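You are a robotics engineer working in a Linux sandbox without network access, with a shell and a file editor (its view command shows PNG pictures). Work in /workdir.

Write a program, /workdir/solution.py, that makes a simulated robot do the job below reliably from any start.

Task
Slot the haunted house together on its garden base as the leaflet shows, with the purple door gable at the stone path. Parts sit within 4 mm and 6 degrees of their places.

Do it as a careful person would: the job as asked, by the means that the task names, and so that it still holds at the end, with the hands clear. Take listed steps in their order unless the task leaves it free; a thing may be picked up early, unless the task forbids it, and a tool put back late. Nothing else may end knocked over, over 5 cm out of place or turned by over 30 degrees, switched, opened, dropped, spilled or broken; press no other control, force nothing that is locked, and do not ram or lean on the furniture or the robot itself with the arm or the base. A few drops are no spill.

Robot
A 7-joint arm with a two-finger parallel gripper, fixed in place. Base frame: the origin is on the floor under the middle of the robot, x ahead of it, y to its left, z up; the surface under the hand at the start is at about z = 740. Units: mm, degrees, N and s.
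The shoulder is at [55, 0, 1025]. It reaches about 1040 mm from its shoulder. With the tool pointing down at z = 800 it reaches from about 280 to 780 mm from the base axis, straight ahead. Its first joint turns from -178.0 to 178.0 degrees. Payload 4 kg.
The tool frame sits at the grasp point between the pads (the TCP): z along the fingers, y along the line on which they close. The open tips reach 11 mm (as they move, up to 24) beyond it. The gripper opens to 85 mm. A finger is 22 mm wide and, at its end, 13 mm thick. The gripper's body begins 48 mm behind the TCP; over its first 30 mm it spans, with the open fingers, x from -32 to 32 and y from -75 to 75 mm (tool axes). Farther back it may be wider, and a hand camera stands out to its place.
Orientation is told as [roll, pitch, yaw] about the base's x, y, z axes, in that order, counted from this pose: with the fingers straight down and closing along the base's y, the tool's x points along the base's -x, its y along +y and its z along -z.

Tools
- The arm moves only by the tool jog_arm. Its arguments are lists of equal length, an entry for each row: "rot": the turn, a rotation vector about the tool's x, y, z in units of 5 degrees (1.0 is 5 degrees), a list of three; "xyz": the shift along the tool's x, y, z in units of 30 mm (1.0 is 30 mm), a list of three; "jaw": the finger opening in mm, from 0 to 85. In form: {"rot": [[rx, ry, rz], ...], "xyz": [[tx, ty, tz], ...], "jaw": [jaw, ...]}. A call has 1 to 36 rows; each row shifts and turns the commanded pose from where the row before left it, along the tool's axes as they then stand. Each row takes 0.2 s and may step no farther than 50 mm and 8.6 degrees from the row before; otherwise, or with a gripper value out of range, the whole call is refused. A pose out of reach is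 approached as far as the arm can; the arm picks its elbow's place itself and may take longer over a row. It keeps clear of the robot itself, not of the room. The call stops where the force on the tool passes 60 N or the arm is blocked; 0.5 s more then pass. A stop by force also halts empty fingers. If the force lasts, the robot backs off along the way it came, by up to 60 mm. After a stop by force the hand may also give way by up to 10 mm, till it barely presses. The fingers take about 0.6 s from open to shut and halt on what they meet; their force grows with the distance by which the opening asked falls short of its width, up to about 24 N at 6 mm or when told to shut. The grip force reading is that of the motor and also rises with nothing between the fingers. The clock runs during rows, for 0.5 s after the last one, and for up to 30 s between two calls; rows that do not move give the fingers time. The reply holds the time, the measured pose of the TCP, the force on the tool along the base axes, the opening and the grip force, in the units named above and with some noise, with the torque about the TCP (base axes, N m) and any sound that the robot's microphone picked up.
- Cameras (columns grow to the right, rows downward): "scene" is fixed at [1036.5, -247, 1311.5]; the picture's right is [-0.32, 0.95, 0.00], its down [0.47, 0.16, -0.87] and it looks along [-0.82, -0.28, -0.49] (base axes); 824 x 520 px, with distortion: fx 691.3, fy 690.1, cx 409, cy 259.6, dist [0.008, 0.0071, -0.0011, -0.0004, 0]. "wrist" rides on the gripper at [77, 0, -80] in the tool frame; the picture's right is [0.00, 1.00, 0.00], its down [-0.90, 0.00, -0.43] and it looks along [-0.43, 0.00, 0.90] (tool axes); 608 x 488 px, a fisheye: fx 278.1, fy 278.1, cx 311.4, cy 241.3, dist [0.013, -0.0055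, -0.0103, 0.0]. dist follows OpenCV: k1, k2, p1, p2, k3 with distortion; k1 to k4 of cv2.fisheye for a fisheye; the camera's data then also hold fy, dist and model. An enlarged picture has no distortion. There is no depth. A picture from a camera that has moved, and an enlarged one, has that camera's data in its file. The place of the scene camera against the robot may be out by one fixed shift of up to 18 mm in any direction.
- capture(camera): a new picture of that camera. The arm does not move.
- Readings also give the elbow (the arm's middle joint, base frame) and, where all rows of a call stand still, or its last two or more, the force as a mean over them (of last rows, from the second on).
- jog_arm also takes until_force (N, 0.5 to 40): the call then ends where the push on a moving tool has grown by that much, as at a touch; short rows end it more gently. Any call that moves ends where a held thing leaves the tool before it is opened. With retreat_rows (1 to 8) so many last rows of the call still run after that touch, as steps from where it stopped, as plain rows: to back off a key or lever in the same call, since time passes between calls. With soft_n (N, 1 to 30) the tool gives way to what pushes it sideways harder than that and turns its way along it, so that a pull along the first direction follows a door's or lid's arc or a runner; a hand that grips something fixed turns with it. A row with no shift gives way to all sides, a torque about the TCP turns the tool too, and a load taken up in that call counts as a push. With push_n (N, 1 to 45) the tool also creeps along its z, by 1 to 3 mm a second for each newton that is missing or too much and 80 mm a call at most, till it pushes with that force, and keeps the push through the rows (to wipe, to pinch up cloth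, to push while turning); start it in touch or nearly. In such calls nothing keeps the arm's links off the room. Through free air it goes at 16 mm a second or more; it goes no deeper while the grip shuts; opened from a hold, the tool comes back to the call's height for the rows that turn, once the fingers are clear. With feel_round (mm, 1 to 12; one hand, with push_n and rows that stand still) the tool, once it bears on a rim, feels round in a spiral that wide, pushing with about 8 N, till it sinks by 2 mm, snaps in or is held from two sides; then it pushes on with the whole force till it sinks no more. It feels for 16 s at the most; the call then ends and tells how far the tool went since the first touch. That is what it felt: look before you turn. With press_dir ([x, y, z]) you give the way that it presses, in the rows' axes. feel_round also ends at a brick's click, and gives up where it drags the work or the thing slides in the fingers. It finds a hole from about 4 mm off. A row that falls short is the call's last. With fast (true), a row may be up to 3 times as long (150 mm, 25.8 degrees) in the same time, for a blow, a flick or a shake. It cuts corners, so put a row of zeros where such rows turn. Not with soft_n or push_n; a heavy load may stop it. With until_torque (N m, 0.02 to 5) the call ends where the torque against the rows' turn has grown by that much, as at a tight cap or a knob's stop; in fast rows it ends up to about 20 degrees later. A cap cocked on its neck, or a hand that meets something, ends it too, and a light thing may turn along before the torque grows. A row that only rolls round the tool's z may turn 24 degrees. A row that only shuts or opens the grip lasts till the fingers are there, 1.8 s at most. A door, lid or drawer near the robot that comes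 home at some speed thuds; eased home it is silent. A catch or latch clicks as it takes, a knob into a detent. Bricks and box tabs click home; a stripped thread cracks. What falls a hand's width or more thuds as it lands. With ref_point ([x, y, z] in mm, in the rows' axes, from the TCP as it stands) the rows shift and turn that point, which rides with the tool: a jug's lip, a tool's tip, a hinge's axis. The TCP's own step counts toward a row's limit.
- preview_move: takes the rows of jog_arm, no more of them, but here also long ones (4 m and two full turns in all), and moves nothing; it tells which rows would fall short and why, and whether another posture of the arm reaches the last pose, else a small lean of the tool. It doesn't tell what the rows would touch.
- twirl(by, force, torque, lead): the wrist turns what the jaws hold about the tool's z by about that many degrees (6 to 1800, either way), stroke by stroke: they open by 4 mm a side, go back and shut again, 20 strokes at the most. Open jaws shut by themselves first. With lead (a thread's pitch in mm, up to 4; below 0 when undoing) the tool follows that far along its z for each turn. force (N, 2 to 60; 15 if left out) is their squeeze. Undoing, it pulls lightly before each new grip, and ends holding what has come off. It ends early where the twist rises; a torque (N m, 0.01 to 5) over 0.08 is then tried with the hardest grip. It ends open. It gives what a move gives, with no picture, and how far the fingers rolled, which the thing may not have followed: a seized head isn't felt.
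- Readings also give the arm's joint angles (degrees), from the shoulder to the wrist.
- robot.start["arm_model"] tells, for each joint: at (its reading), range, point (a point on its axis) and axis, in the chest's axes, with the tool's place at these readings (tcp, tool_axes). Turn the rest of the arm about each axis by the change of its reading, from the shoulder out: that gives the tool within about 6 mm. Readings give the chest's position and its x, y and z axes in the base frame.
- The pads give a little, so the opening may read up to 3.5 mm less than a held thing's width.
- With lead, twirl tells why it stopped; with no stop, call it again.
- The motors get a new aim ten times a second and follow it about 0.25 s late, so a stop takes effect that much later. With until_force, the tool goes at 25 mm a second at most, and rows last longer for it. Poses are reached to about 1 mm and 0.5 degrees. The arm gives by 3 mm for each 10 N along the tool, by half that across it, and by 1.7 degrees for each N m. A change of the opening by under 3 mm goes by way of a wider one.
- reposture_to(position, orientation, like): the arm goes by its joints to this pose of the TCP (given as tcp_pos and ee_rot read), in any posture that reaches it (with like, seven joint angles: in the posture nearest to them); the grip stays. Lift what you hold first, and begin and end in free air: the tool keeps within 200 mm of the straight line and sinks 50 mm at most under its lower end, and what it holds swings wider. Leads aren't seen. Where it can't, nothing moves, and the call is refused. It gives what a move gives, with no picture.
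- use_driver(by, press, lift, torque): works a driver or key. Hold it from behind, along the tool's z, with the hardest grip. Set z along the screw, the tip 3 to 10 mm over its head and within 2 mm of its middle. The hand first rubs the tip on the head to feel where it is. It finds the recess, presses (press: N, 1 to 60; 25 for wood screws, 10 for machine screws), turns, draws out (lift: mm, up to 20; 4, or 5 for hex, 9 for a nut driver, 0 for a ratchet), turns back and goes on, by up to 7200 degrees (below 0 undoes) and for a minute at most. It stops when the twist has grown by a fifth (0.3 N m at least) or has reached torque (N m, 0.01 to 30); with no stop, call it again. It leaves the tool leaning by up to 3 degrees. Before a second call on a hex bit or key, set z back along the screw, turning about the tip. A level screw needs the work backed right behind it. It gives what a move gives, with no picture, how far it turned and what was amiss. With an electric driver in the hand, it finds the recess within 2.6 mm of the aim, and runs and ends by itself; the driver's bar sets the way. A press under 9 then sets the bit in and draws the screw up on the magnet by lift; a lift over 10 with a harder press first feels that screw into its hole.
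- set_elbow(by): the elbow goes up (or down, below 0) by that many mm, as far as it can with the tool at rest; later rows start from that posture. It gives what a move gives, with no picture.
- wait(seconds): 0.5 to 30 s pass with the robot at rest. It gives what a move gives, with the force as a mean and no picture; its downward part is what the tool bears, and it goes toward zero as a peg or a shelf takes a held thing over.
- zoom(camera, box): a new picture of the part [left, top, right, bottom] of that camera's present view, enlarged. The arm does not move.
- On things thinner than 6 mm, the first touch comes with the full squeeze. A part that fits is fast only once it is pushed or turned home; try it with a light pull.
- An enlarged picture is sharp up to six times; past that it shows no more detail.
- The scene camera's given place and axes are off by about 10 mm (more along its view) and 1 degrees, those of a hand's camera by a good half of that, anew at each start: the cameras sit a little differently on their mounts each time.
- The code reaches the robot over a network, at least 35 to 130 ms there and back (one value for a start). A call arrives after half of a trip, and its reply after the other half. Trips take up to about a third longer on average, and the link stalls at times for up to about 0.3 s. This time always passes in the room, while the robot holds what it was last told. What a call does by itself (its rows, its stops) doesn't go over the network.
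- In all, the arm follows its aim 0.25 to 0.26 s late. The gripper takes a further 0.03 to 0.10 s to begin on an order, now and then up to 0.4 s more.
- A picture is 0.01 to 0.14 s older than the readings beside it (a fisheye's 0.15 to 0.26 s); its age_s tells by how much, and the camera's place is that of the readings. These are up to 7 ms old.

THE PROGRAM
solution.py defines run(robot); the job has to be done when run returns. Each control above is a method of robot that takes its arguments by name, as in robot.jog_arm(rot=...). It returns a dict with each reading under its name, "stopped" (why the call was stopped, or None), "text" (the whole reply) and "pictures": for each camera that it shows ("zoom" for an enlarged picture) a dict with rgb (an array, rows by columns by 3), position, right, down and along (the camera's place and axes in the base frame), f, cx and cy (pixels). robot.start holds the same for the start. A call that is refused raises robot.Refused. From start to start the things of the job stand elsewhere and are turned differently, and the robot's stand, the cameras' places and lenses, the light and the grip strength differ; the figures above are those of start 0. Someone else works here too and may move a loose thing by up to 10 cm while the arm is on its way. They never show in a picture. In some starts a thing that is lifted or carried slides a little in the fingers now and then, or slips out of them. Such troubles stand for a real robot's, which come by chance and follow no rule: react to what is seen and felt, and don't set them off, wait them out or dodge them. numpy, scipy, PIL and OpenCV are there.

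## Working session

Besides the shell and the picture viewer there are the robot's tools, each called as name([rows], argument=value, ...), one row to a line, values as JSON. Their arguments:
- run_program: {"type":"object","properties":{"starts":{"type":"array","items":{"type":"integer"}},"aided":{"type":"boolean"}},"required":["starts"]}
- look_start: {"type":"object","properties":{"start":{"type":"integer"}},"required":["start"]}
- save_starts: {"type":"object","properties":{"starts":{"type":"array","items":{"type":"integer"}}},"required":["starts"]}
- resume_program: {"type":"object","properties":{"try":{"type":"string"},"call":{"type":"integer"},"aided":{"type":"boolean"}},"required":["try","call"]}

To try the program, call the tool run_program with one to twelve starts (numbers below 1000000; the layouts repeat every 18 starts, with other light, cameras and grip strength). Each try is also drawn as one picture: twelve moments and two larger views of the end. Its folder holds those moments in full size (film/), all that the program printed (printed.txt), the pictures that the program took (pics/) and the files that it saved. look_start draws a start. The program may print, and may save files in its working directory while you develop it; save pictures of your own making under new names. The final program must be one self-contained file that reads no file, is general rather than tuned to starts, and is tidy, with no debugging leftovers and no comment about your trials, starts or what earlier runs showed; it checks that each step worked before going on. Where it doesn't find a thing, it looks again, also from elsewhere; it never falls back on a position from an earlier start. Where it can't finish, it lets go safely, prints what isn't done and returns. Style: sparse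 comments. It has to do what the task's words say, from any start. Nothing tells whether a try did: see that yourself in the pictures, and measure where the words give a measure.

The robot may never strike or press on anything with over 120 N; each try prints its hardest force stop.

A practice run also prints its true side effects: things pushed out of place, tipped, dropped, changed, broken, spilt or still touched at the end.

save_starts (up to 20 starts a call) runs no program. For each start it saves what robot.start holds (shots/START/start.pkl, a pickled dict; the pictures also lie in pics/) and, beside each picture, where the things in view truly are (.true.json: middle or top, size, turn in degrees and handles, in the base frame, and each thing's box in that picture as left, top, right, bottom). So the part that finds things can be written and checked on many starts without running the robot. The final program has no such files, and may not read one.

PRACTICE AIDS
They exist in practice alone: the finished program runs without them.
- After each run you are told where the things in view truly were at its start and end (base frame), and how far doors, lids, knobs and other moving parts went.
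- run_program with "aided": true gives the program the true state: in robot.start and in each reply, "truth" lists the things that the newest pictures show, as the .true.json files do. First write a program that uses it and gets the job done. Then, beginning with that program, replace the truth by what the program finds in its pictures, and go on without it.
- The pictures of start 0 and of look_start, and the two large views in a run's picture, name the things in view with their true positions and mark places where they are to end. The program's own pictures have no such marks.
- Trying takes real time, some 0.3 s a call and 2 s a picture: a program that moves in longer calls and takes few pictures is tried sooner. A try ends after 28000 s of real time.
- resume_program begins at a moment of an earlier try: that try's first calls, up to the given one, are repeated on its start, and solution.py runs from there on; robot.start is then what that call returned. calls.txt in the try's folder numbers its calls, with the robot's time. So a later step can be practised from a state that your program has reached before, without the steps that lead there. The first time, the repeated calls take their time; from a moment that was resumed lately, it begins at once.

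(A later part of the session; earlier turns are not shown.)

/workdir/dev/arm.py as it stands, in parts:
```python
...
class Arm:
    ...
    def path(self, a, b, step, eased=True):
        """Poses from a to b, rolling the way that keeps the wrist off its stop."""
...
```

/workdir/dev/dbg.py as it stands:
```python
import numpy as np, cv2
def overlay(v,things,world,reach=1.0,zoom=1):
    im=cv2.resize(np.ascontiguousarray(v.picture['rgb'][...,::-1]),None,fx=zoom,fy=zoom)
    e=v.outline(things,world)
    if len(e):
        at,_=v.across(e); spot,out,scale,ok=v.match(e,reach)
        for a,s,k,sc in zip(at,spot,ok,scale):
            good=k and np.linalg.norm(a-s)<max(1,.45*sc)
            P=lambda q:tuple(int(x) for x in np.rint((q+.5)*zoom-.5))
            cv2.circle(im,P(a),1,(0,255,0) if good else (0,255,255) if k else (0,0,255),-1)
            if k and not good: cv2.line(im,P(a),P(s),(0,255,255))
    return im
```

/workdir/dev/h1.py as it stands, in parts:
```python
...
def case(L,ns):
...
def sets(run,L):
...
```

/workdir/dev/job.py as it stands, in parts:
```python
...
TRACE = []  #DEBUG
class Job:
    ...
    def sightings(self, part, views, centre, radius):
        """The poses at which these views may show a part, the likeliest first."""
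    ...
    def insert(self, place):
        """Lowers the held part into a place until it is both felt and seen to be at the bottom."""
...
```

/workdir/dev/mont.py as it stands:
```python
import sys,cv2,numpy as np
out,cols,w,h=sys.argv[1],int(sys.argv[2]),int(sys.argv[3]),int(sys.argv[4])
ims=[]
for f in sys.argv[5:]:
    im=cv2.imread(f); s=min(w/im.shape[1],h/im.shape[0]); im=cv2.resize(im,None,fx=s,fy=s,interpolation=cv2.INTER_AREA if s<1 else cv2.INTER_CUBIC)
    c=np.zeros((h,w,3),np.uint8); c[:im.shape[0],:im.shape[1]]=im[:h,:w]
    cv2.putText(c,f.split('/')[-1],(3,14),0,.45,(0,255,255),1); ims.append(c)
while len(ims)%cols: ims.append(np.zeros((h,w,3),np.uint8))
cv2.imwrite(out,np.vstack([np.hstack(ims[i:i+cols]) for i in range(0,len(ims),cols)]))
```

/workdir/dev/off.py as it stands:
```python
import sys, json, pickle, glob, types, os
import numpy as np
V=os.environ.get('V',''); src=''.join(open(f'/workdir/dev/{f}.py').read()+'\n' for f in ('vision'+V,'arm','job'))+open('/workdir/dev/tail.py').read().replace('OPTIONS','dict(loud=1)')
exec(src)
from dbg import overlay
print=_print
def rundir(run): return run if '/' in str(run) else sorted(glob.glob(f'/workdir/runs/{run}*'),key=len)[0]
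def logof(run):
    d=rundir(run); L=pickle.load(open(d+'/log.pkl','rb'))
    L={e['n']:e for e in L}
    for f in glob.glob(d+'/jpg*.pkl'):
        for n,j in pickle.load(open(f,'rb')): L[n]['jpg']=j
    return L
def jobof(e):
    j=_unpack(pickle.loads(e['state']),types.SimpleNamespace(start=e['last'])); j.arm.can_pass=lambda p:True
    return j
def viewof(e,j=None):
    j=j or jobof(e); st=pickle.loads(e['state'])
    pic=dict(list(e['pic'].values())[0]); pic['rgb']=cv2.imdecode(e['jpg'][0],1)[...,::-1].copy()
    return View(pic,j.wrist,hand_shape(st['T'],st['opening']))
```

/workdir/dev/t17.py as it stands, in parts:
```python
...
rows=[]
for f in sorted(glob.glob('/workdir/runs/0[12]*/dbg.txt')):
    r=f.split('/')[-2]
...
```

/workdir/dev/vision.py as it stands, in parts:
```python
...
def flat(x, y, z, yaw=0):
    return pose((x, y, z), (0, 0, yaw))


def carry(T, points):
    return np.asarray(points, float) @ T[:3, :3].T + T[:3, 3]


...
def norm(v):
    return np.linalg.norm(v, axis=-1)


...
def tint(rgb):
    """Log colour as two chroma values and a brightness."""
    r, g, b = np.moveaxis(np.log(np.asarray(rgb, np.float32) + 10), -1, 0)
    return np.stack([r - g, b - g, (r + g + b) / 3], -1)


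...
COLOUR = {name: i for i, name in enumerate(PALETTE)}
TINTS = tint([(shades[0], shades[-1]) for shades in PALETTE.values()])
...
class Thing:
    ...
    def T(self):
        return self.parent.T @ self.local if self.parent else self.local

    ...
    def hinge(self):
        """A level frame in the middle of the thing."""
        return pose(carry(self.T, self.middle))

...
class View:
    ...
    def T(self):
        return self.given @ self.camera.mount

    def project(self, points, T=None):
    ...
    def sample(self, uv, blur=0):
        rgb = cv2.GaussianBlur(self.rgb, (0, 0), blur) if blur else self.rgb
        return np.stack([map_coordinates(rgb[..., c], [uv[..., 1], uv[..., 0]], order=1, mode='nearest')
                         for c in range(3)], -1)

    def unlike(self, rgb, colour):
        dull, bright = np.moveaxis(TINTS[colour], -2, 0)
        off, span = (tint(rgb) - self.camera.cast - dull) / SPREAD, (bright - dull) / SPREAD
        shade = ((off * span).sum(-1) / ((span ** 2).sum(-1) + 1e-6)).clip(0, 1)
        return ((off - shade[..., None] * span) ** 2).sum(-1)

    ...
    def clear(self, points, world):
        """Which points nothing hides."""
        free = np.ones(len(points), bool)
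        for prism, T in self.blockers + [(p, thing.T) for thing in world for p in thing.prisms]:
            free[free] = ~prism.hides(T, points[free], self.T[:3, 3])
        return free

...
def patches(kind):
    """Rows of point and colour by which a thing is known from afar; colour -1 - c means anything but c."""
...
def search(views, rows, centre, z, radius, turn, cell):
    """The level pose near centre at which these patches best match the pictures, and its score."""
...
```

```bash
cd /workdir; cat > /tmp/a.py <<'E'
import sys; sys.path.insert(0,'/workdir/dev')
from off import *
np.set_printoptions(precision=2,suppress=True)
L=logof('029_start212')
for n in (94,96,98,100):
    j=jobof(L[n]); v=viewof(L[n],j)
    c=np.array([538,-526,760.])+j.arm.offset
    P=carry(flat(*c,173),[(0,-22,0),(25,-22,0),(-25,-22,0),(0,25,0),(28,25,0),(16,5,0),(-16,5,0),(0,-70,-4),(30,-60,-4),(-30,-80,-4),(100,-90,-20)])
    rgb=v.sample(v.project(P),1)
    print(n,v.camera.cast)
    for r in rgb: print('   ',r.round(),(tint(r)-v.camera.cast),'orange',v.unlike(r,COLOUR['orange']).round(1),'wood',v.unlike(r,COLOUR['wood']).round(1),'yellow',v.unlike(r,COLOUR['yellow']).round(1))
print(TINTS[COLOUR['orange']],TINTS[COLOUR['yellow']],TINTS[COLOUR['wood']])
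E
OMP_NUM_THREADS=1 python3 /tmp/a.py; head -40 dev/tints2.py; ls dev/t*.py | xargs grep -l hunt; cat dev/h2.py | head -50
```

```text
94 [0.04 0.02 0.14]
    [253. 159.  90.] [ 0.4  -0.55  4.97] orange 1.8 wood 1.1 yellow 10.6
    [254. 158.  87.] [ 0.41 -0.57  4.96] orange 1.5 wood 1.5 yellow 10.4
    [254. 160.  91.] [ 0.4  -0.54  4.97] orange 2.0 wood 1.0 yellow 10.9
    [254. 164.  90.] [ 0.38 -0.58  4.98] orange 1.9 wood 1.3 yellow 9.0
    [254. 161.  85.] [ 0.39 -0.61  4.96] orange 1.4 wood 1.7 yellow 9.0
    [178. 170.  83.] [ 0.01 -0.68  4.85] orange 14.7 wood 8.6 yellow 3.0
    [188. 174.  87.] [ 0.03 -0.66  4.89] orange 13.4 wood 7.3 yellow 3.1
    [224. 182. 138.] [ 0.16 -0.28  5.1 ] orange 13.6 wood 2.0 yellow 14.9
    [239. 201. 152.] [ 0.13 -0.29  5.18] orange 15.3 wood 2.9 yellow 14.6
    [229. 193. 151.] [ 0.12 -0.26  5.15] orange 16.0 wood 3.1 yellow 15.7
    [243. 232. 196.] [ 0.   -0.18  5.31] orange 25.4 wood 8.0 yellow 20.2
96 [0.04 0.02 0.14]
    [249. 160.  90.] [ 0.38 -0.56  4.96] orange 2.0 wood 1.1 yellow 9.7
    [247. 155.  86.] [ 0.4  -0.57  4.94] orange 1.6 wood 1.4 yellow 10.1
    [249. 158.  88.] [ 0.39 -0.56  4.95] orange 1.8 wood 1.2 yellow 9.9
    [252. 160.  87.] [ 0.39 -0.58  4.96] orange 1.7 wood 1.4 yellow 9.4
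    [250. 158.  85.] [ 0.4  -0.59  4.94] orange 1.5 wood 1.5 yellow 9.5
    [189. 180.  95.] [ 0.01 -0.62  4.93] orange 15.0 wood 7.4 yellow 4.2
    [204. 187.  91.] [ 0.04 -0.69  4.95] orange 12.7 wood 7.4 yellow 2.4
    [215. 171. 122.] [ 0.18 -0.34  5.03] orange 11.2 wood 1.3 yellow 12.3
    [233. 197. 147.] [ 0.12 -0.3   5.16] orange 15.1 wood 2.9 yellow 14.0
    [220. 177. 127.] [ 0.17 -0.33  5.06] orange 11.9 wood 1.6 yellow 12.6
    [249. 251. 240.] [-0.05 -0.06  5.41] orange 33.6 wood 12.4 yellow 27.6
98 [0.04 0.02 0.14]
    [227. 146.  83.] [ 0.38 -0.54  4.88] orange 2.1 wood 0.9 yellow 10.0
    [223. 141.  81.] [ 0.39 -0.53  4.86] orange 1.9 wood 1.0 yellow 10.7
    [226. 145.  84.] [ 0.38 -0.52  4.88] orange 2.1 wood 0.8 yellow 10.7
    [231. 151.  90.] [ 0.36 -0.5   4.92] orange 2.9 wood 0.5 yellow 10.6
    [229. 150.  91.] [ 0.36 -0.48  4.92] orange 3.1 wood 0.4 yellow 11.1
    [170. 162.  89.] [ 0.01 -0.58  4.84] orange 15.2 wood 7.0 yellow 5.1
    [172. 163.  89.] [ 0.01 -0.58  4.85] orange 14.8 wood 6.7 yellow 5.1
    [194. 150. 103.] [ 0.2  -0.37  4.9 ] orange 9.3 wood 0.9 yellow 11.5
    [211. 175. 125.] [ 0.14 -0.34  5.04] orange 13.0 wood 2.2 yellow 12.3
    [198. 158. 110.] [ 0.17 -0.36  4.95] orange 10.6 wood 1.3 yellow 11.6
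    [217. 210. 178.] [-0.01 -0.18  5.21] orange 25.6 wood 8.1 yellow 20.2
100 [0.04 0.02 0.14]
    [211. 129.  75.] [ 0.43 -0.52  4.79] orange 1.6 wood 1.3 yellow 12.5
    [210. 124.  67.] [ 0.45 -0.57  4.74] orange 0.8 wood 2.3 yellow 12.1
    [216. 135.  79.] [ 0.4  -0.51  4.83] orange 2.0 wood 0.9 yellow 11.7
    [218. 138.  82.] [ 0.39 -0.49  4.85] orange 2.4 wood 0.7 yellow 11.8
    [214. 129.  74.] [ 0.44 -0.53  4.79] orange 1.4 wood 1.5 yellow 12.4
    [154. 140.  69.] [ 0.05 -0.66  4.69] orange 12.0 wood 6.9 yellow 3.2
    [160. 147.  81.] [ 0.04 -0.56  4.77] orange 13.2 wood 5.7 yellow 5.2
    [175. 136.  97.] [ 0.19 -0.33  4.82] orange 10.2 wood 1.1 yellow 12.8
    [183. 148. 108.] [ 0.16 -0.31  4.89] orange 12.1 wood 1.8 yellow 13.2
    [186. 149. 106.] [ 0.17 -0.34  4.9 ] orange 11.2 wood 1.5 yellow 12.3
    [195. 182. 155.] [ 0.03 -0.17  5.09] orange 23.4 wood 6.8 yellow 19.9
[[ 0.56 -0.85  3.93]
 [ 0.5  -0.72  4.69]] [[ 0.12 -1.04  4.42]
 [ 0.1  -0.96  4.89]] [[ 0.32 -0.39  4.95]
 [ 0.32 -0.39  4.95]]
import sys,re,collections; sys.path.insert(0,'/workdir/dev')
from off import *
D=collections.defaultdict(list); names=list(PALETTE)
for run in sys.argv[1:]:
    L=logof(run)
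    for line in open(rundir(run)+'/dbg.txt'):
        m=re.match(r'\[(\d+) \d+s\] inspect (\D+) (\S+)',line)
        if not m or float(m[3])<0.6 or int(m[1])>600: continue
        n=int(m[1]); j=jobof(L[n+1]); 
        c=[q for q in j.parts if q.kind==m[2] and q.fallen]
        p=min(c,key=lambda q:norm(q.hinge[:3,3]-np.array(line.split('[')[2].split(']')[0].split(),float))); rows=tiles_of(p.kind)
        for k in [k for k in range(n,n-9,-1) if L[k]['pic']][:4]:
            v=viewof(L[k],j); P=carry(p.T,rows[:,:3]); N=rows[:,3:6]@p.T[:3,:3].T; N/=norm(N)[:,None]; s=v.T[:3,3]-P
            ok=((s*N).sum(1)/norm(s)>0.45)&v.shows(v.project(P),3); ok[ok]=v.clear(P[ok]+0.5*N[ok],j.world)
            t=(tint(v.sample(v.project(P),1))-j.wrist.cast)
            for c in np.unique(rows[ok,6]).astype(int):
                for lab,sel in (('up',N[:,2]>0.7),('side',N[:,2]<0.4)):
                    q=ok&(rows[:,6]==c)&sel
                    if q.sum()>1: D[names[c],lab].append(np.median(t[q],0))
for k in sorted(D):
    a=np.array(D[k]); m=np.median(a,0); g=m[2]-(m[0]+m[1])/3
    print(k,len(a),(m/SPREAD).round(1),'sd',(1.48*np.median(abs(a-m),0)/SPREAD).round(2),'rgb',(np.exp([g+m[0],g,g+m[1]])-10).round(),'palette',(TINTS[COLOUR[k[0]]].astype(float)/SPREAD).round(1).tolist())
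"""h2.py run n: second hunt in the inspect close-ups ending at n"""
import sys; sys.path.insert(0,'/workdir/dev')
from h1 import *
a=sys.argv[1:]; ims=[]
for run,n in zip(a[::2],a[1::2]):
    L=logof(run); n=int(n); ns=[k for k in range(n,n-9,-1) if L[k]['pic']][:4][::-1]
    j=jobof(L[ns[-1]]); p=j.lost; views=[viewof(L[k],j) for k in ns]; j.world.remove(p)
    tr=[t for n in ns for t in L[n]['truth'] if t['name']==NAME.get(p.kind,p.kind)][0]
    c=np.r_[p.hinge[:2,3],j.table-2]; t=time.time(); TRACE.clear(); Ts=j.sightings(p,views,c,50)
    def err(T): p.local=T; return norm(p.hinge[:3,3]-j.arm.offset-tr['centre'])+0.5*abs(np.degrees(np.arccos(p.T[2,2]))-tr['tilt'])
    print(run,n,p.kind,round(norm(c[:2]-tr['centre'][:2])),f't {time.time()-t:.1f}',' | '.join(f'{a:.2f}+{b:.2f} {err(T):.0f}' for a,b,T in TRACE[:8]))
    p.local=Ts[0] if Ts else TRACE[0][2]
    for v in views: f=f'/tmp/h{len(ims)}.png'; cv2.imwrite(f,overlay(v,[p],j.world+[p],1.5)); ims.append(f)
os.system(f'python3 /workdir/dev/mont.py /workdir/dev/m.png 4 360 360 '+' '.join(ims))
```

```bash
cd /workdir; cat dev/h1.py; du -sh runs; df -h /workdir | tail -1; grep -c hunt runs/0[12]*/dbg.txt | grep -v ':0' | tr '\n' ' '; echo; grep -h "hunt" runs/0[12]*/dbg.txt | sed -E 's/.*hunt ([a-z ]+) .*/\1/' | sort | uniq -c
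```

```text
"""h1.py run.. | run n : hunt offline"""
import sys,time; sys.path.insert(0,'/workdir/dev')
from off import *
import off
off.print=lambda *a:None
NAME=dict(tree='bare tree',side='house side',roof='house roof')
RES=[]
def case(L,ns):
    j=jobof(L[ns[-1]]); views=[viewof(L[n],j) for n in ns]; p=j.lost
    k=jobof(L[ns[-1]+1])
    for a,b in zip(j.world,k.world):
        if not isinstance(a,Part): a.local=b.local
    tr=[t for n in ns for t in L[n]['truth'] if t['name']==NAME.get(p.kind,p.kind)]
    others=[q.hinge[:3,3] for q in j.world if q.kind==p.kind]
    tr=max(tr,key=lambda t:min([norm(o-t['centre']) for o in others]+[999])) if tr else None
    return j,views,p,tr
def test(run,L,ns,radius=150,show=False):
    j,views,p,tr=case(L,ns)
    if tr is None: return print(run,ns[0],'not in view')
    c=np.r_[p.hinge[:2,3],j.table-2]; away=norm(c[:2]-tr['centre'][:2])
    t=time.time(); TRACE.clear(); Ts=j.sightings(p,views,c,radius)
    def err(T): p.local=T; return norm(p.hinge[:3,3]-j.arm.offset-tr['centre'])+0.5*abs(np.degrees(np.arccos(p.T[2,2]))-tr['tilt'])
    e=[err(T) for T in Ts[:2]]; ok=bool(e) and e[0]<7; RES.append(ok)
    if not ok or show or os.environ.get('ALL'): print(run,ns[0],p.kind,'away',round(away),'tilt',tr['tilt'],'z',tr['centre'][2],f't {time.time()-t:.1f}','OK' if ok else 'BAD',np.round(e),' | '.join(f'{a:.2f}+{b:.2f} {err(T):.0f}' for a,b,T in TRACE[:8]))
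    if show and Ts:
        p.local=Ts[0]; ims=[]
        for k,v in enumerate(views): f=f'/tmp/h{k}.png'; cv2.imwrite(f,overlay(v,[p],j.world+[p],1.5)); ims.append(f)
        os.system(f'python3 /workdir/dev/mont.py /workdir/dev/m.png 2 608 490 '+' '.join(ims))
def sets(run,L):
    out=[]; last=None
    for line in open(rundir(run)+'/dbg.txt'):
        if 'Setback' in line or 'dragged' in line or 'laid' in line or 'check' in line: last=None
        if 'hunt' in line and last is None:
            n=last=int(line[1:].split()[0]); ns=[]
            while len(ns)<4:
                if L[n]['name']=='capture': ns.insert(0,n)
                n-=1
            out.append(ns)
    return out
if __name__=='__main__':
    if len(sys.argv)>2 and sys.argv[2].isdigit():
        L=logof(sys.argv[1]); test(sys.argv[1],L,[s for s in sets(sys.argv[1],L) if s[-1]>=int(sys.argv[2])][0],show=True)
    else:
        for run in sys.argv[1:]:
            L=logof(run)
            for ns in sets(run,L):
                if os.environ.get('K') and jobof(L[ns[-1]]).lost.kind not in os.environ['K']: continue
                test(run,L,ns)
        print(sum(RES),len(RES))
4.6G	runs
/dev/vda        252G  6.1G   76G   8% /
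runs/017_start1/dbg.txt:7 runs/017_start11/dbg.txt:7 runs/017_start13/dbg.txt:25 runs/017_start3/dbg.txt:8 runs/017_start5/dbg.txt:6 runs/017_start6/dbg.txt:4 runs/017_start7/dbg.txt:7 runs/017_start8/dbg.txt:12 runs/018_start13/dbg.txt:2 runs/019_start109/dbg.txt:3 runs/019_start111/dbg.txt:10 runs/019_start113/dbg.txt:7 runs/019_start114/dbg.txt:6 runs/019_start115/dbg.txt:12 runs/019_start116/dbg.txt:12 runs/019_start119/dbg.txt:5 runs/019_start121/dbg.txt:6 runs/021_start123/dbg.txt:18 runs/022_start123/dbg.txt:2 runs/023_start136/dbg.txt:5 runs/023_start140/dbg.txt:1 runs/023_start141/dbg.txt:2 runs/023_start142/dbg.txt:1 runs/023_start143/dbg.txt:9 runs/023_start148/dbg.txt:2 runs/023_start149/dbg.txt:3 runs/023_start159/dbg.txt:1 runs/024_start144/dbg.txt:1 runs/024_start145/dbg.txt:1 runs/024_start146/dbg.txt:1 runs/024_start147/dbg.txt:1 runs/024_start150/dbg.txt:9 runs/024_start151/dbg.txt:1 runs/024_start152/dbg.txt:1 runs/024_start153/dbg.txt:1 runs/024_start160/dbg.txt:1 runs/024_start161/dbg.txt:1 runs/024_start166/dbg.txt:1 runs/024_start167/dbg.txt:1 runs/025_start150/dbg.txt:3 runs/025_start154/dbg.txt:3 runs/025_start155/dbg.txt:2 runs/025_start156/dbg.txt:2 runs/025_start157/dbg.txt:2 runs/025_start158/dbg.txt:3 runs/025_start168/dbg.txt:2 runs/025_start171/dbg.txt:3 runs/025_start177/dbg.txt:9 runs/025_start179/dbg.txt:2 runs/025_start184/dbg.txt:2 runs/029_start212/dbg.txt:3 runs/029_start216/dbg.txt:2 runs/029_start218/dbg.txt:2 
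     79 door gable
     34 ghost
      8 roof
     21 side
     26 tree
     75 window gable
```

```bash
cd /workdir; for s in 216 218; do echo == $s; grep -n "plan\|hunt\|inspect\|Setback\|drag\|laid\|truth: .*<<" runs/029_start$s/dbg.txt | cut -c1-200; done
```

```text
== 216
5:[15 21s] plan window gable cost 7 stage 1>0 on base way 0 4 at [ 0. 94.] tilt 0 0 stretch 646 630 twist 76 57
25:[42 76s] plan door gable cost 59 stage 1>0 on base way 0 4 at [ 3. 93.] tilt 28 28 stretch 718 490 twist 75 53
37:[58 102s]      truth: est-true [0.2 0.6 3.7] tilt est/true 0.2 2 <<<<<
42:[62 106s]      truth: est-true [ 1.3 -0.   4.4] tilt est/true 0.2 2 <<<<<
46:[65 109s]      truth: est-true [ 0.8 -0.1  3.5] tilt est/true 0.3 2 <<<<<
51:[71 115s]      truth: est-true [0.5 0.3 3.4] tilt est/true 0.3 2 <<<<<
55:[74 118s]      truth: est-true [1.  0.4 3.9] tilt est/true 0.1 2 <<<<<
60:[80 124s]      truth: est-true [ 0.2 -0.1  2.5] tilt est/true 0.3 1 <<<<<
73:[95 144s] plan side cost 5 stage 1>0 on base way 0 4 at [ 0. 66.] tilt 0 0 stretch 497 572 twist 72 -31
74:[95 144s] plan side cost 5 stage 1>0 on base way 0 4 at [ 0. 66.] tilt 0 0 stretch 671 572 twist 73 -31
95:[119 184s] plan side cost 6 stage 1>0 on base way 0 4 at [ 0. 66.] tilt 0 0 stretch 671 619 twist 73 -38
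116:[143 228s] plan roof cost 5 stage 1>0 on base way 0 20 at [ 0. 94.] tilt 0 0 stretch 446 615 twist 49 55
137:[172 268s] plan ghost cost 11 stage 1>0 on base way 0 4 at [ 0. 43.] tilt 0 0 stretch 599 490 twist -109 -121
149:[184 293s] Setback: the arm was stopped in row 1: the held thing left the tool; the commanded pose is now the measured one
150:[194 308s] hunt ghost 0.68+0.04 0.47+-0.04 0.37+-0.05 0.00+-0.07 0.00+-0.07 0.17+-0.07 0.19+-0.08 0.00+-0.08 0.30+0.04 0.30+0.04
151:[202 333s] inspect ghost 0.92 [ 279.5 -431.7  789.3] [[-0.06, -1.0, -0.0], [-0.0, -0.0, 1.0]]
154:[203 333s] plan ghost cost 11 stage 2>0 on base way 0 4 at [ 0. 66.] tilt 0 0 stretch 498 494 twist 60 59
164:[212 372s] Setback: the arm was stopped in row 20: the held thing left the tool; the commanded pose is now the measured one
165:[222 387s] hunt ghost 0.16+-0.06 0.07+-0.06 0.00+-0.07 0.13+-0.07 0.00+-0.07 0.17+-0.07 0.00+-0.07 0.00+-0.07 0.73+-0.06 0.73+-0.06 0.37+-0.06 0.38+-0.06
166:[230 412s] inspect ghost 0.93 [ 270.8 -433.6  778.3] [[-0.08, -1.0, -0.0], [-0.0, -0.0, 1.0]]
168:[230 412s] plan tree cost 11 stage 1>0 on base way 0 4 at [ 0. 62.] tilt 0 0 stretch 569 557 twist -105 -116
== 218
5:[15 21s] plan window gable cost 8 stage 1>0 on base way 0 4 at [ 0. 94.] tilt 0 0 stretch 676 567 twist -86 76
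22:[39 78s]      truth: est-true [-0.9 -0.5 -2.1] tilt est/true 0.0 0 <<<<<
26:[44 85s] plan door gable cost 7 stage 1>0 on base way 0 4 at [ 0. 94.] tilt 0 0 stretch 679 639 twist 37 -102
38:[59 113s]      truth: est-true [ 0.1 -0.4 -2.6] tilt est/true 0.5 0 <<<<<
47:[70 128s] plan side cost 5 stage 1>0 on base way 0 4 at [ 0. 66.] tilt 0 0 stretch 521 589 twist -85 -9
48:[70 128s] plan side cost 2 stage 1>0 on base way 0 4 at [ 0. 66.] tilt 0 0 stretch 630 589 twist 32 -9
69:[96 173s] plan side cost 5 stage 1>0 on base way 0 4 at [ 0. 66.] tilt 0 0 stretch 521 608 twist -85 -17
78:[105 188s] Setback: the side slid in the fingers
81:[110 194s] plan side cost 5 stage 1>0 on base way 0 4 at [ 0. 66.] tilt 0 0 stretch 520 608 twist -85 -17
102:[137 237s] plan roof cost 4 stage 1>0 on base way 0 20 at [ 0. 94.] tilt 0 0 stretch 409 617 twist 2 77
123:[162 273s] plan ghost cost 15 stage 1>0 on base way 0 4 at [ 1. 43.] tilt 8 8 stretch 554 696 twist 26 -109
133:[174 295s] Setback: the arm was stopped in row 9: the held thing left the tool; the commanded pose is now the measured one
134:[184 308s] hunt ghost 0.47+0.19 0.43+0.16 0.56+0.16 0.52+0.14 0.30+0.11 0.40+0.10 0.10+0.19 0.61+0.19
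135:[192 331s] inspect ghost 0.77 [ 515.4 -371.7  778. ] [[-0.23, -0.97, 0.0], [-0.0, 0.0, 1.0]]
138:[193 331s] plan ghost cost 5 stage 1>0 on base way 0 4 at [ 0. 43.] tilt 0 0 stretch 594 681 twist 26 71
149:[206 354s] Setback: the arm was stopped in row 17: the held thing left the tool; the commanded pose is now the measured one
150:[216 368s] hunt ghost 0.90+0.67 0.13+0.67 0.14+0.67 0.12+0.67 0.13+0.67
151:[224 394s] inspect ghost 0.76 [ 470.6 -457.6  757.2] [[0.02, -0.02, 1.0], [-0.17, -0.99, -0.01]]
154:[225 394s] plan ghost cost 125 stage 2>2 on rack way 1 66.9 at [ 0. 22.] tilt 1 0 stretch 625 612 twist 39 -52
161:[238 452s]   laid 12.000005959105124 [-0.86 -0.53 -0.07] 67.1
162:[248 466s] inspect ghost 0.91 [ 441.8 -476.7  757.6] [[-0.01, 0.01, 1.0], [-0.97, 0.22, -0.01]]
165:[249 466s] plan ghost cost 53 stage 2>0 on base way 2 4 at [ 0. 71.] tilt 50 0 stretch 431 685 twist 131 71
168:[256 518s]      truth: est-true [ 0.  -4.3  8. ] tilt est/true 90.5 82 <<<<<
171:[259 522s]      truth: est-true [ 0.9 -3.3 -0.8] tilt est/true 50.2 57 <<<<<
173:[261 524s]      truth: est-true [ 5.  -2.1 -4.1] tilt est/true 51.5 57 <<<<<
195:[288 564s] plan tree cost 8 stage 1>0 on base way 0 4 at [ 0. 62.] tilt 0 0 stretch 595 613 twist -85 68
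```

```bash
cd /workdir; cat > dev/t22.py <<'E'
"""tints of flat reference surfaces per start"""
import sys,re,collections; sys.path.insert(0,'/workdir/dev')
from off import *
np.set_printoptions(precision=2,suppress=True)
seen={}; out={}
for d in sorted(glob.glob('/workdir/runs/0[12]*')):
    run=d.split('/')[-1]; s=run.split('start')[1]
    if not os.path.exists(d+'/dbg.txt') or run<'017' or s in seen: continue
    t=open(d+'/dbg.txt').read(); m=re.search(r'\[(\d+) \d+s\] calib (\S+)',t)
    if not m: continue
    seen[s]=1
    L=logof(d); n=int(m[1]); j=jobof(L[n+1]); D=collections.defaultdict(list)
    for k in range(1,n+1):
        if L[k]['name']!='capture': continue
        v=viewof(L[k],j); P=patches('base')
        for c in ('green','pumpkin','stone'):
            D[c]+=list(tint(v.sample(v.project(carry(j.base.T,P[P[:,3]==COLOUR[c],:3])))))
    out[run]={c:np.median(D[c],0) for c in D}
    print(run,*[out[run][c] for c in D],'p-g',out[run]['pumpkin']-out[run]['green'],'s-g',out[run]['stone']-out[run]['green'],flush=True)
pickle.dump(out,open('/tmp/refs.pkl','wb'))
E
OMP_NUM_THREADS=1 python3 dev/t22.py
```

```text
Traceback (most recent call last):
  File "/workdir/dev/t22.py", line 15, in <module>
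    v=viewof(L[k],j); P=patches('base')
  File "/workdir/dev/off.py", line 19, in viewof
    pic=dict(list(e['pic'].values())[0]); pic['rgb']=cv2.imdecode(e['jpg'][0],1)[...,::-1].copy()
                                                                  ~^^^^^^^
KeyError: 'jpg'
```

```bash
cd /workdir; sed -i "s/if not m: continue/if not m or not os.path.exists(d+'\/jpg0.pkl'): continue/" dev/t22.py; OMP_NUM_THREADS=1 python3 dev/t22.py; for d in runs/0[12]*; do [ -f $d/jpg0.pkl ] || echo -n "$(basename $d) "; done
```

```text
019_start109 [-0.28 -0.52  4.81] [ 0.51 -0.48  4.99] [ 0.04 -0.1   5.52] p-g [0.79 0.03 0.19] s-g [0.32 0.42 0.71]
019_start111 [-0.3  -0.53  4.62] [ 0.55 -0.5   4.83] [ 0.04 -0.12  5.28] p-g [0.85 0.04 0.21] s-g [0.34 0.41 0.65]
019_start113 [-0.3  -0.53  4.55] [ 0.6  -0.53  4.76] [ 0.05 -0.12  5.22] p-g [0.89 0.   0.21] s-g [0.35 0.42 0.68]
019_start114 [-0.25 -0.57  4.56] [ 0.66 -0.57  4.76] [ 0.1  -0.15  5.24] p-g [ 0.91 -0.    0.2 ] s-g [0.36 0.42 0.68]
019_start115 [-0.29 -0.54  4.76] [ 0.56 -0.55  4.92] [ 0.03 -0.13  5.4 ] p-g [ 0.85 -0.01  0.16] s-g [0.32 0.41 0.63]
019_start116 [-0.33 -0.5   4.72] [ 0.54 -0.48  4.95] [ 0.02 -0.09  5.39] p-g [0.87 0.02 0.23] s-g [0.34 0.41 0.67]
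019_start119 [-0.26 -0.56  4.72] [ 0.57 -0.47  4.97] [ 0.07 -0.13  5.37] p-g [0.83 0.08 0.25] s-g [0.33 0.42 0.65]
019_start121 [-0.34 -0.52  4.67] [ 0.54 -0.49  4.91] [ 0.01 -0.1   5.33] p-g [0.88 0.03 0.23] s-g [0.35 0.42 0.66]
021_start122 [-0.28 -0.53  4.69] [ 0.59 -0.56  4.88] [ 0.05 -0.13  5.37] p-g [ 0.87 -0.03  0.18] s-g [0.33 0.41 0.68]
021_start123 [-0.27 -0.56  4.72] [ 0.59 -0.56  4.93] [ 0.07 -0.14  5.37] p-g [ 0.87 -0.    0.21] s-g [0.35 0.42 0.65]
021_start124 [-0.24 -0.51  4.72] [ 0.66 -0.53  4.9 ] [ 0.12 -0.1   5.37] p-g [ 0.9  -0.02  0.17] s-g [0.36 0.41 0.65]
021_start125 [-0.26 -0.55  4.72] [ 0.56 -0.46  4.99] [ 0.07 -0.13  5.4 ] p-g [0.82 0.09 0.27] s-g [0.33 0.43 0.68]
021_start126 [-0.35 -0.47  4.65] [ 0.53 -0.45  4.88] [-0.   -0.07  5.31] p-g [0.88 0.02 0.23] s-g [0.35 0.41 0.66]
021_start127 [-0.29 -0.53  4.81] [ 0.52 -0.45  5.03] [ 0.04 -0.1   5.47] p-g [0.81 0.08 0.22] s-g [0.33 0.43 0.66]
021_start128 [-0.27 -0.54  4.75] [ 0.63 -0.58  4.9 ] [ 0.06 -0.13  5.39] p-g [ 0.9  -0.05  0.15] s-g [0.33 0.41 0.64]
021_start129 [-0.29 -0.51  4.72] [ 0.57 -0.47  4.98] [ 0.05 -0.09  5.38] p-g [0.86 0.04 0.26] s-g [0.34 0.42 0.66]
021_start130 [-0.3  -0.51  4.77] [ 0.57 -0.5   4.99] [ 0.05 -0.1   5.42] p-g [0.87 0.01 0.21] s-g [0.34 0.41 0.65]
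021_start131 [-0.23 -0.57  4.59] [ 0.65 -0.54  4.8 ] [ 0.12 -0.15  5.26] p-g [0.88 0.03 0.22] s-g [0.35 0.42 0.67]
021_start132 [-0.28 -0.54  4.7 ] [ 0.6  -0.5   4.89] [ 0.07 -0.12  5.35] p-g [0.87 0.03 0.2 ] s-g [0.35 0.42 0.65]
021_start133 [-0.3  -0.48  4.74] [ 0.62 -0.54  4.84] [ 0.04 -0.09  5.32] p-g [ 0.92 -0.05  0.1 ] s-g [0.34 0.39 0.58]
023_start136 [-0.31 -0.52  4.76] [ 0.6  -0.55  4.81] [ 0.02 -0.11  5.35] p-g [ 0.91 -0.04  0.05] s-g [0.34 0.41 0.59]
023_start140 [-0.28 -0.53  4.71] [ 0.6  -0.49  4.96] [ 0.06 -0.11  5.41] p-g [0.87 0.03 0.24] s-g [0.33 0.41 0.69]
023_start141 [-0.27 -0.53  4.73] [ 0.63 -0.53  4.91] [ 0.08 -0.12  5.39] p-g [ 0.9  -0.    0.17] s-g [0.35 0.41 0.66]
023_start142 [-0.29 -0.49  4.79] [ 0.55 -0.45  4.99] [ 0.05 -0.08  5.43] p-g [0.84 0.04 0.21] s-g [0.34 0.41 0.65]
023_start143 [-0.26 -0.54  4.62] [ 0.59 -0.5   4.86] [ 0.08 -0.12  5.27] p-g [0.85 0.04 0.24] s-g [0.34 0.41 0.65]
023_start148 [-0.27 -0.53  4.82] [ 0.56 -0.48  5.01] [ 0.07 -0.11  5.45] p-g [0.83 0.05 0.2 ] s-g [0.34 0.42 0.63]
023_start149 [-0.29 -0.54  4.74] [ 0.57 -0.51  4.96] [ 0.06 -0.12  5.4 ] p-g [0.86 0.02 0.23] s-g [0.34 0.41 0.67]
023_start159 [-0.27 -0.57  4.62] [ 0.64 -0.57  4.85] [ 0.08 -0.15  5.26] p-g [0.91 0.   0.23] s-g [0.36 0.42 0.64]
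024_start144 [-0.24 -0.53  4.74] [ 0.62 -0.55  4.95] [ 0.11 -0.13  5.4 ] p-g [ 0.86 -0.02  0.21] s-g [0.34 0.41 0.65]
024_start145 [-0.27 -0.54  4.74] [ 0.58 -0.56  4.89] [ 0.05 -0.13  5.4 ] p-g [ 0.85 -0.02  0.15] s-g [0.33 0.41 0.66]
024_start146 [-0.28 -0.53  4.69] [ 0.68 -0.65  4.83] [ 0.06 -0.13  5.34] p-g [ 0.97 -0.13  0.14] s-g [0.35 0.4  0.65]
024_start147 [-0.3  -0.53  4.75] [ 0.59 -0.54  4.94] [ 0.05 -0.12  5.39] p-g [ 0.89 -0.01  0.19] s-g [0.35 0.41 0.64]
024_start150 [-0.24 -0.61  4.68] [ 0.63 -0.6   4.9 ] [ 0.11 -0.19  5.36] p-g [0.87 0.02 0.22] s-g [0.35 0.42 0.68]
024_start151 [-0.3  -0.51  4.69] [ 0.64 -0.61  4.81] [ 0.04 -0.1   5.33] p-g [ 0.94 -0.1   0.12] s-g [0.34 0.4  0.64]
024_start152 [-0.31 -0.55  4.58] [ 0.58 -0.53  4.81] [ 0.03 -0.13  5.26] p-g [0.88 0.02 0.23] s-g [0.34 0.42 0.68]
024_start153 [-0.22 -0.57  4.7 ] [ 0.66 -0.57  4.88] [ 0.14 -0.15  5.32] p-g [0.88 0.   0.18] s-g [0.36 0.42 0.63]
024_start160 [-0.27 -0.54  4.73] [ 0.61 -0.52  4.93] [ 0.07 -0.12  5.38] p-g [0.88 0.02 0.19] s-g [0.35 0.42 0.64]
024_start161 [-0.28 -0.56  4.71] [ 0.62 -0.53  4.93] [ 0.08 -0.13  5.34] p-g [0.89 0.02 0.22] s-g [0.36 0.42 0.63]
024_start166 [-0.26 -0.57  4.82] [ 0.55 -0.55  5.02] [ 0.07 -0.15  5.46] p-g [0.81 0.01 0.2 ] s-g [0.33 0.41 0.64]
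024_start167 [-0.29 -0.52  4.63] [ 0.6  -0.51  4.84] [ 0.06 -0.11  5.28] p-g [0.88 0.02 0.21] s-g [0.35 0.41 0.65]
025_start154 [-0.25 -0.55  4.63] [ 0.7  -0.59  4.69] [ 0.1  -0.14  5.24] p-g [ 0.95 -0.04  0.07] s-g [0.35 0.4  0.61]
025_start155 [-0.32 -0.43  4.74] [ 0.51 -0.39  4.96] [ 0.02 -0.03  5.36] p-g [0.84 0.04 0.23] s-g [0.34 0.4  0.62]
025_start156 [-0.29 -0.5   4.73] [ 0.56 -0.46  4.94] [ 0.04 -0.09  5.41] p-g [0.86 0.04 0.21] s-g [0.34 0.41 0.67]
025_start157 [-0.3  -0.52  4.73] [ 0.57 -0.48  4.96] [ 0.05 -0.1   5.39] p-g [0.87 0.03 0.23] s-g [0.35 0.41 0.66]
025_start158 [-0.3 -0.5  4.7] [ 0.58 -0.52  4.93] [ 0.04 -0.09  5.4 ] p-g [ 0.89 -0.03  0.23] s-g [0.34 0.41 0.7 ]
025_start168 [-0.26 -0.58  4.6 ] [ 0.63 -0.57  4.77] [ 0.09 -0.17  5.24] p-g [0.89 0.01 0.18] s-g [0.35 0.41 0.64]
025_start171 [-0.3  -0.49  4.74] [ 0.6  -0.48  4.97] [ 0.05 -0.08  5.42] p-g [0.9  0.02 0.23] s-g [0.35 0.41 0.68]
025_start177 [-0.32 -0.5   4.75] [ 0.54 -0.44  4.98] [ 0.03 -0.08  5.39] p-g [0.86 0.06 0.23] s-g [0.35 0.42 0.64]
025_start178 [-0.28 -0.54  4.68] [ 0.63 -0.54  4.87] [ 0.07 -0.13  5.34] p-g [ 0.92 -0.01  0.19] s-g [0.35 0.41 0.66]
025_start179 [-0.28 -0.55  4.68] [ 0.56 -0.48  4.94] [ 0.06 -0.13  5.34] p-g [0.84 0.06 0.26] s-g [0.34 0.42 0.66]
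025_start184 [-0.31 -0.5   4.67] [ 0.57 -0.49  4.88] [ 0.04 -0.09  5.33] p-g [0.88 0.01 0.21] s-g [0.35 0.41 0.66]
029_start212 [-0.31 -0.51  4.74] [ 0.51 -0.46  4.95] [ 0.02 -0.09  5.41] p-g [0.82 0.05 0.21] s-g [0.33 0.42 0.67]
029_start213 [-0.26 -0.5   4.63] [ 0.67 -0.56  4.83] [ 0.1  -0.1   5.29] p-g [ 0.93 -0.05  0.2 ] s-g [0.36 0.4  0.66]
029_start214 [-0.3  -0.54  4.7 ] [ 0.54 -0.47  4.91] [ 0.04 -0.12  5.32] p-g [0.83 0.07 0.21] s-g [0.33 0.42 0.62]
029_start215 [-0.28 -0.56  4.68] [ 0.65 -0.57  4.88] [ 0.08 -0.14  5.34] p-g [ 0.93 -0.01  0.2 ] s-g [0.36 0.42 0.66]
029_start216 [-0.26 -0.53  4.64] [ 0.62 -0.52  4.86] [ 0.09 -0.12  5.3 ] p-g [0.88 0.01 0.22] s-g [0.34 0.41 0.66]
029_start217 [-0.29 -0.51  4.78] [ 0.57 -0.51  4.97] [ 0.05 -0.1   5.45] p-g [ 0.86 -0.    0.19] s-g [0.34 0.41 0.67]
029_start218 [-0.29 -0.54  4.7 ] [ 0.64 -0.63  4.81] [ 0.06 -0.13  5.33] p-g [ 0.93 -0.09  0.11] s-g [0.34 0.41 0.63]
029_start219 [-0.24 -0.57  4.55] [ 0.61 -0.5   4.74] [ 0.1  -0.14  5.2 ] p-g [0.86 0.06 0.2 ] s-g [0.34 0.42 0.65]
029_start220 [-0.28 -0.54  4.76] [ 0.59 -0.51  4.97] [ 0.07 -0.13  5.41] p-g [0.87 0.04 0.2 ] s-g [0.35 0.42 0.65]
029_start221 [-0.3  -0.51  4.76] [ 0.59 -0.5   4.96] [ 0.06 -0.09  5.43] p-g [0.89 0.01 0.19] s-g [0.36 0.42 0.67]
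029_start226 [-0.26 -0.57  4.67] [ 0.7  -0.62  4.75] [ 0.09 -0.15  5.31] p-g [ 0.96 -0.05  0.08] s-g [0.35 0.41 0.64]
029_start227 [-0.32 -0.47  4.68] [ 0.57 -0.46  4.88] [ 0.03 -0.06  5.31] p-g [0.89 0.01 0.21] s-g [0.35 0.41 0.63]
010_start16 011_start0 011_start10 011_start15 011_start9 012_start1 012_start11 012_start12 012_start13 012_start14 012_start2 012_start3 012_start4 012_start5 012_start6 012_start8 012_start9 013_start7 014_start13 014_start7 015_start0 015_start10 015_start12 015_start15 015_start16 015_start17 015_start2 015_start4 016_start1 016_start11 016_start13 016_start3 016_start5 016_start6 016_start7 016_start8 017_start1 017_start11 017_start13 017_start3 017_start5 017_start6 017_start7 017_start8 018_start13 020_start1000 020_start1001 020_start1002 020_start1003 020_start1004 020_start1005 026_start1006 026_start1007 026_start1008 026_start1009 026_start1010 026_start1011 026_start1012 026_start1013 026_start1014 026_start1015 026_start1016 026_start1017 027_start1016 028_start1016 
```

```bash
cd /workdir; mkdir -p /tmp/hc; cat > dev/hc.py <<'E'
"""caches first-hunt picture sets"""
import sys; sys.path.insert(0,'/workdir/dev')
from h1 import *
for d in sorted(glob.glob('/workdir/runs/0[1-9]*')):
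    run=d.split('/')[-1]
    if not os.path.exists(d+'/jpg0.pkl') or 'hunt' not in open(d+'/dbg.txt').read() or glob.glob(f'/tmp/hc/{run}_*'): continue
    L=logof(d)
    for ns in sets(d,L):
        if ns[-1]+1 not in L or ns[-1]-ns[0]>8: continue
        try: j,views,p,tr=case(L,ns)
        except Exception as x: print(run,ns,x); continue
        if tr is None: continue
        keep={n:L[n] for n in ns+[ns[-1]+1]}
        pickle.dump((run,keep,ns),open(f'/tmp/hc/{run}_{ns[0]}_{p.kind.replace(" ","")}.pkl','wb'))
E
OMP_NUM_THREADS=1 python3 dev/hc.py; ls /tmp/hc | sed -E 's/.*_//' | sort | uniq -c
cat > dev/hb.py <<'E'
"""hb.py variant gain veil pattern...: hunt benchmark"""
import sys,time; sys.path.insert(0,'/workdir/dev')
from h1 import *
import off
var,gain,veil=sys.argv[1],float(sys.argv[2]),float(sys.argv[3])
if var!='-': exec(open(f'/workdir/dev/var_{var}.py').read(),off.__dict__)
res=[]
for f in sorted(f for pat in sys.argv[4:] for f in glob.glob(f'/tmp/hc/*{pat}*')):
    run,L,ns=pickle.load(open(f,'rb')); j,views,p,tr=case(L,ns)
    c=np.r_[p.hinge[:2,3],j.table-2]; away=norm(c[:2]-tr['centre'][:2])
    if away>150: continue
    for v in views: v.rgb=np.where(v.rgb.max(-1,keepdims=True)>8,(v.rgb*gain+veil).clip(0,255),v.rgb).astype(np.float32)
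    t=time.time(); TRACE.clear(); Ts=j.sightings(p,views,c,150)
    def err(T): p.local=T; return norm(p.hinge[:3,3]-j.arm.offset-tr['centre'])+0.5*abs(np.degrees(np.arccos(min(1,p.T[2,2])))-tr['tilt'])
    e=[err(T) for T in Ts[:2]]; ok=2 if e and e[0]<7 else 1 if e and min(e)<20 else 0; res.append(ok)
    good=max([a+b for a,b,T in TRACE if err(T)<7],default=-9); bad=max([a+b for a,b,T in TRACE if err(T)>25],default=-9)
    print(os.path.basename(f)[:-4],ok,f'good {good:.2f} bad {bad:.2f} tilt {tr["tilt"]} t {time.time()-t:.1f}',flush=True)
print('SUM',var,gain,veil,np.bincount(res,minlength=3))
E
export OMP_NUM_THREADS=1; (python3 dev/hb.py - 1 0 _side _ghost _tree _roof > /tmp/b_0_0.txt &  python3 dev/hb.py - 1.1 15 _side _ghost _tree _roof > /tmp/b_0_15.txt; wait); paste /tmp/b_0_0.txt <(cut -d' ' -f2-6 /tmp/b_0_15.txt)
```

```text
     53 doorgable.pkl
     16 ghost.pkl
     12 side.pkl
      7 tree.pkl
     62 windowgable.pkl
Still running in the background as job /tmp/bash_jobs.1000/e1eb6cecea3b (pid 5803).
```

```bash
cat /tmp/bash_jobs.1000/e1eb6cecea3b/stdout | tail -40; cat /tmp/bash_jobs.1000/e1eb6cecea3b/stderr | tail
```

```text
     16 ghost.pkl
     12 side.pkl
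      7 tree.pkl
     62 windowgable.pkl
019_start109_174_ghost 2 good 1.06 bad 0.74 tilt 0 t 16.2	2 good 1.15 bad 0.58
019_start109_242_tree 2 good 1.44 bad 0.82 tilt 90 t 13.9	2 good 1.00 bad 0.42
019_start111_299_side 2 good 0.88 bad 0.15 tilt 90 t 17.1	0 good -9.00 bad 0.05
019_start111_443_ghost 2 good 1.44 bad 0.76 tilt 90 t 11.1	2 good 1.22 bad 0.68
019_start111_492_tree 2 good 1.38 bad 0.82 tilt 75 t 12.0	2 good 1.01 bad 0.45
019_start113_142_side 2 good 1.30 bad 0.54 tilt 90 t 18.3	0 good -9.00 bad 0.12
019_start113_165_side 2 good 1.28 bad 0.53 tilt 90 t 24.5	0 good -9.00 bad 0.05
019_start113_306_ghost 2 good 0.91 bad 0.67 tilt 124 t 15.9	2 good 0.67 bad 0.53
019_start113_388_tree 2 good 1.43 bad 0.84 tilt 73 t 13.2	2 good 1.05 bad 0.46
019_start114_146_side 2 good 1.52 bad 0.80 tilt 90 t 13.1	0 good -9.00 bad -0.15
019_start114_290_ghost 2 good 1.74 bad 1.08 tilt 112 t 11.2	2 good 1.38 bad 0.90
019_start114_319_ghost 2 good 1.77 bad 0.97 tilt 111 t 11.2	2 good 1.20 bad 0.49
019_start114_405_tree 2 good 1.33 bad 0.80 tilt 90 t 13.8	2 good 0.69 bad 0.22
019_start115_112_side 2 good 0.95 bad 0.26 tilt 98 t 20.2	0 good -9.00 bad 0.12
019_start115_135_side 0 good -9.00 bad 0.07 tilt 100 t 23.4	0 good -9.00 bad 0.06
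019_start115_158_side 2 good 0.87 bad 0.11 tilt 107 t 19.1	0 good -9.00 bad 0.02
019_start115_181_side 2 good 0.91 bad 0.14 tilt 107 t 21.3	0 good -9.00 bad 0.01
019_start115_204_side 2 good 0.90 bad 0.16 tilt 107 t 23.5	0 good -9.00 bad 0.01
019_start115_237_ghost 2 good 1.12 bad 0.47 tilt 113 t 15.4	0 good -9.00 bad 0.52
019_start115_260_ghost 0 good -9.00 bad 0.36 tilt 110 t 13.5	0 good -9.00 bad 0.39
019_start115_283_ghost 2 good 0.91 bad 0.29 tilt 109 t 12.4	0 good -9.00 bad 0.40
019_start115_306_ghost 0 good -9.00 bad 0.39 tilt 109 t 13.1	0 good -9.00 bad 0.43
019_start115_329_ghost 0 good -9.00 bad 0.36 tilt 108 t 15.0	0 good -9.00 bad 0.48
019_start115_361_tree 2 good 1.21 bad 0.90 tilt 52 t 13.3	2 good 1.14 bad 0.82
019_start119_233_ghost 2 good 1.71 bad 1.13 tilt 107 t 10.8	0 good -9.00 bad 0.38
019_start119_328_tree 2 good 1.39 bad 0.82 tilt 79 t 14.6	2 good 1.14 bad 0.60
019_start119_93_side 2 good 1.36 bad 0.61 tilt 90 t 19.1	0 good -9.00 bad 0.16
019_start121_113_side 2 good 1.01 bad 0.25 tilt 90 t 16.9	0 good -9.00 bad 0.11
019_start121_248_ghost 1 good -9.00 bad 0.36 tilt 80 t 14.0	0 good -9.00 bad 0.37
019_start121_287_tree 2 good 1.47 bad 0.92 tilt 91 t 16.3	2 good 1.15 bad 0.62
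029_start212_94_side 0 good -9.00 bad 0.01 tilt 90 t 15.7	0 good -9.00 bad -0.07
029_start216_188_ghost 2 good 0.62 bad 0.35 tilt 0 t 10.5	1 good -9.00 bad 0.30
029_start216_216_ghost 2 good 0.71 bad 0.34 tilt 0 t 11.9	2 good 0.74 bad 0.29
029_start218_178_ghost 2 good 0.81 bad 0.58 tilt 0 t 11.5	2 good 0.80 bad 0.55
029_start218_210_ghost 2 good 1.62 bad 0.92 tilt 90 t 11.6	2 good 1.06 bad 0.28
SUM - 1.0 0.0 [ 5  1 29]	- 1.1 15.0 [19 
```

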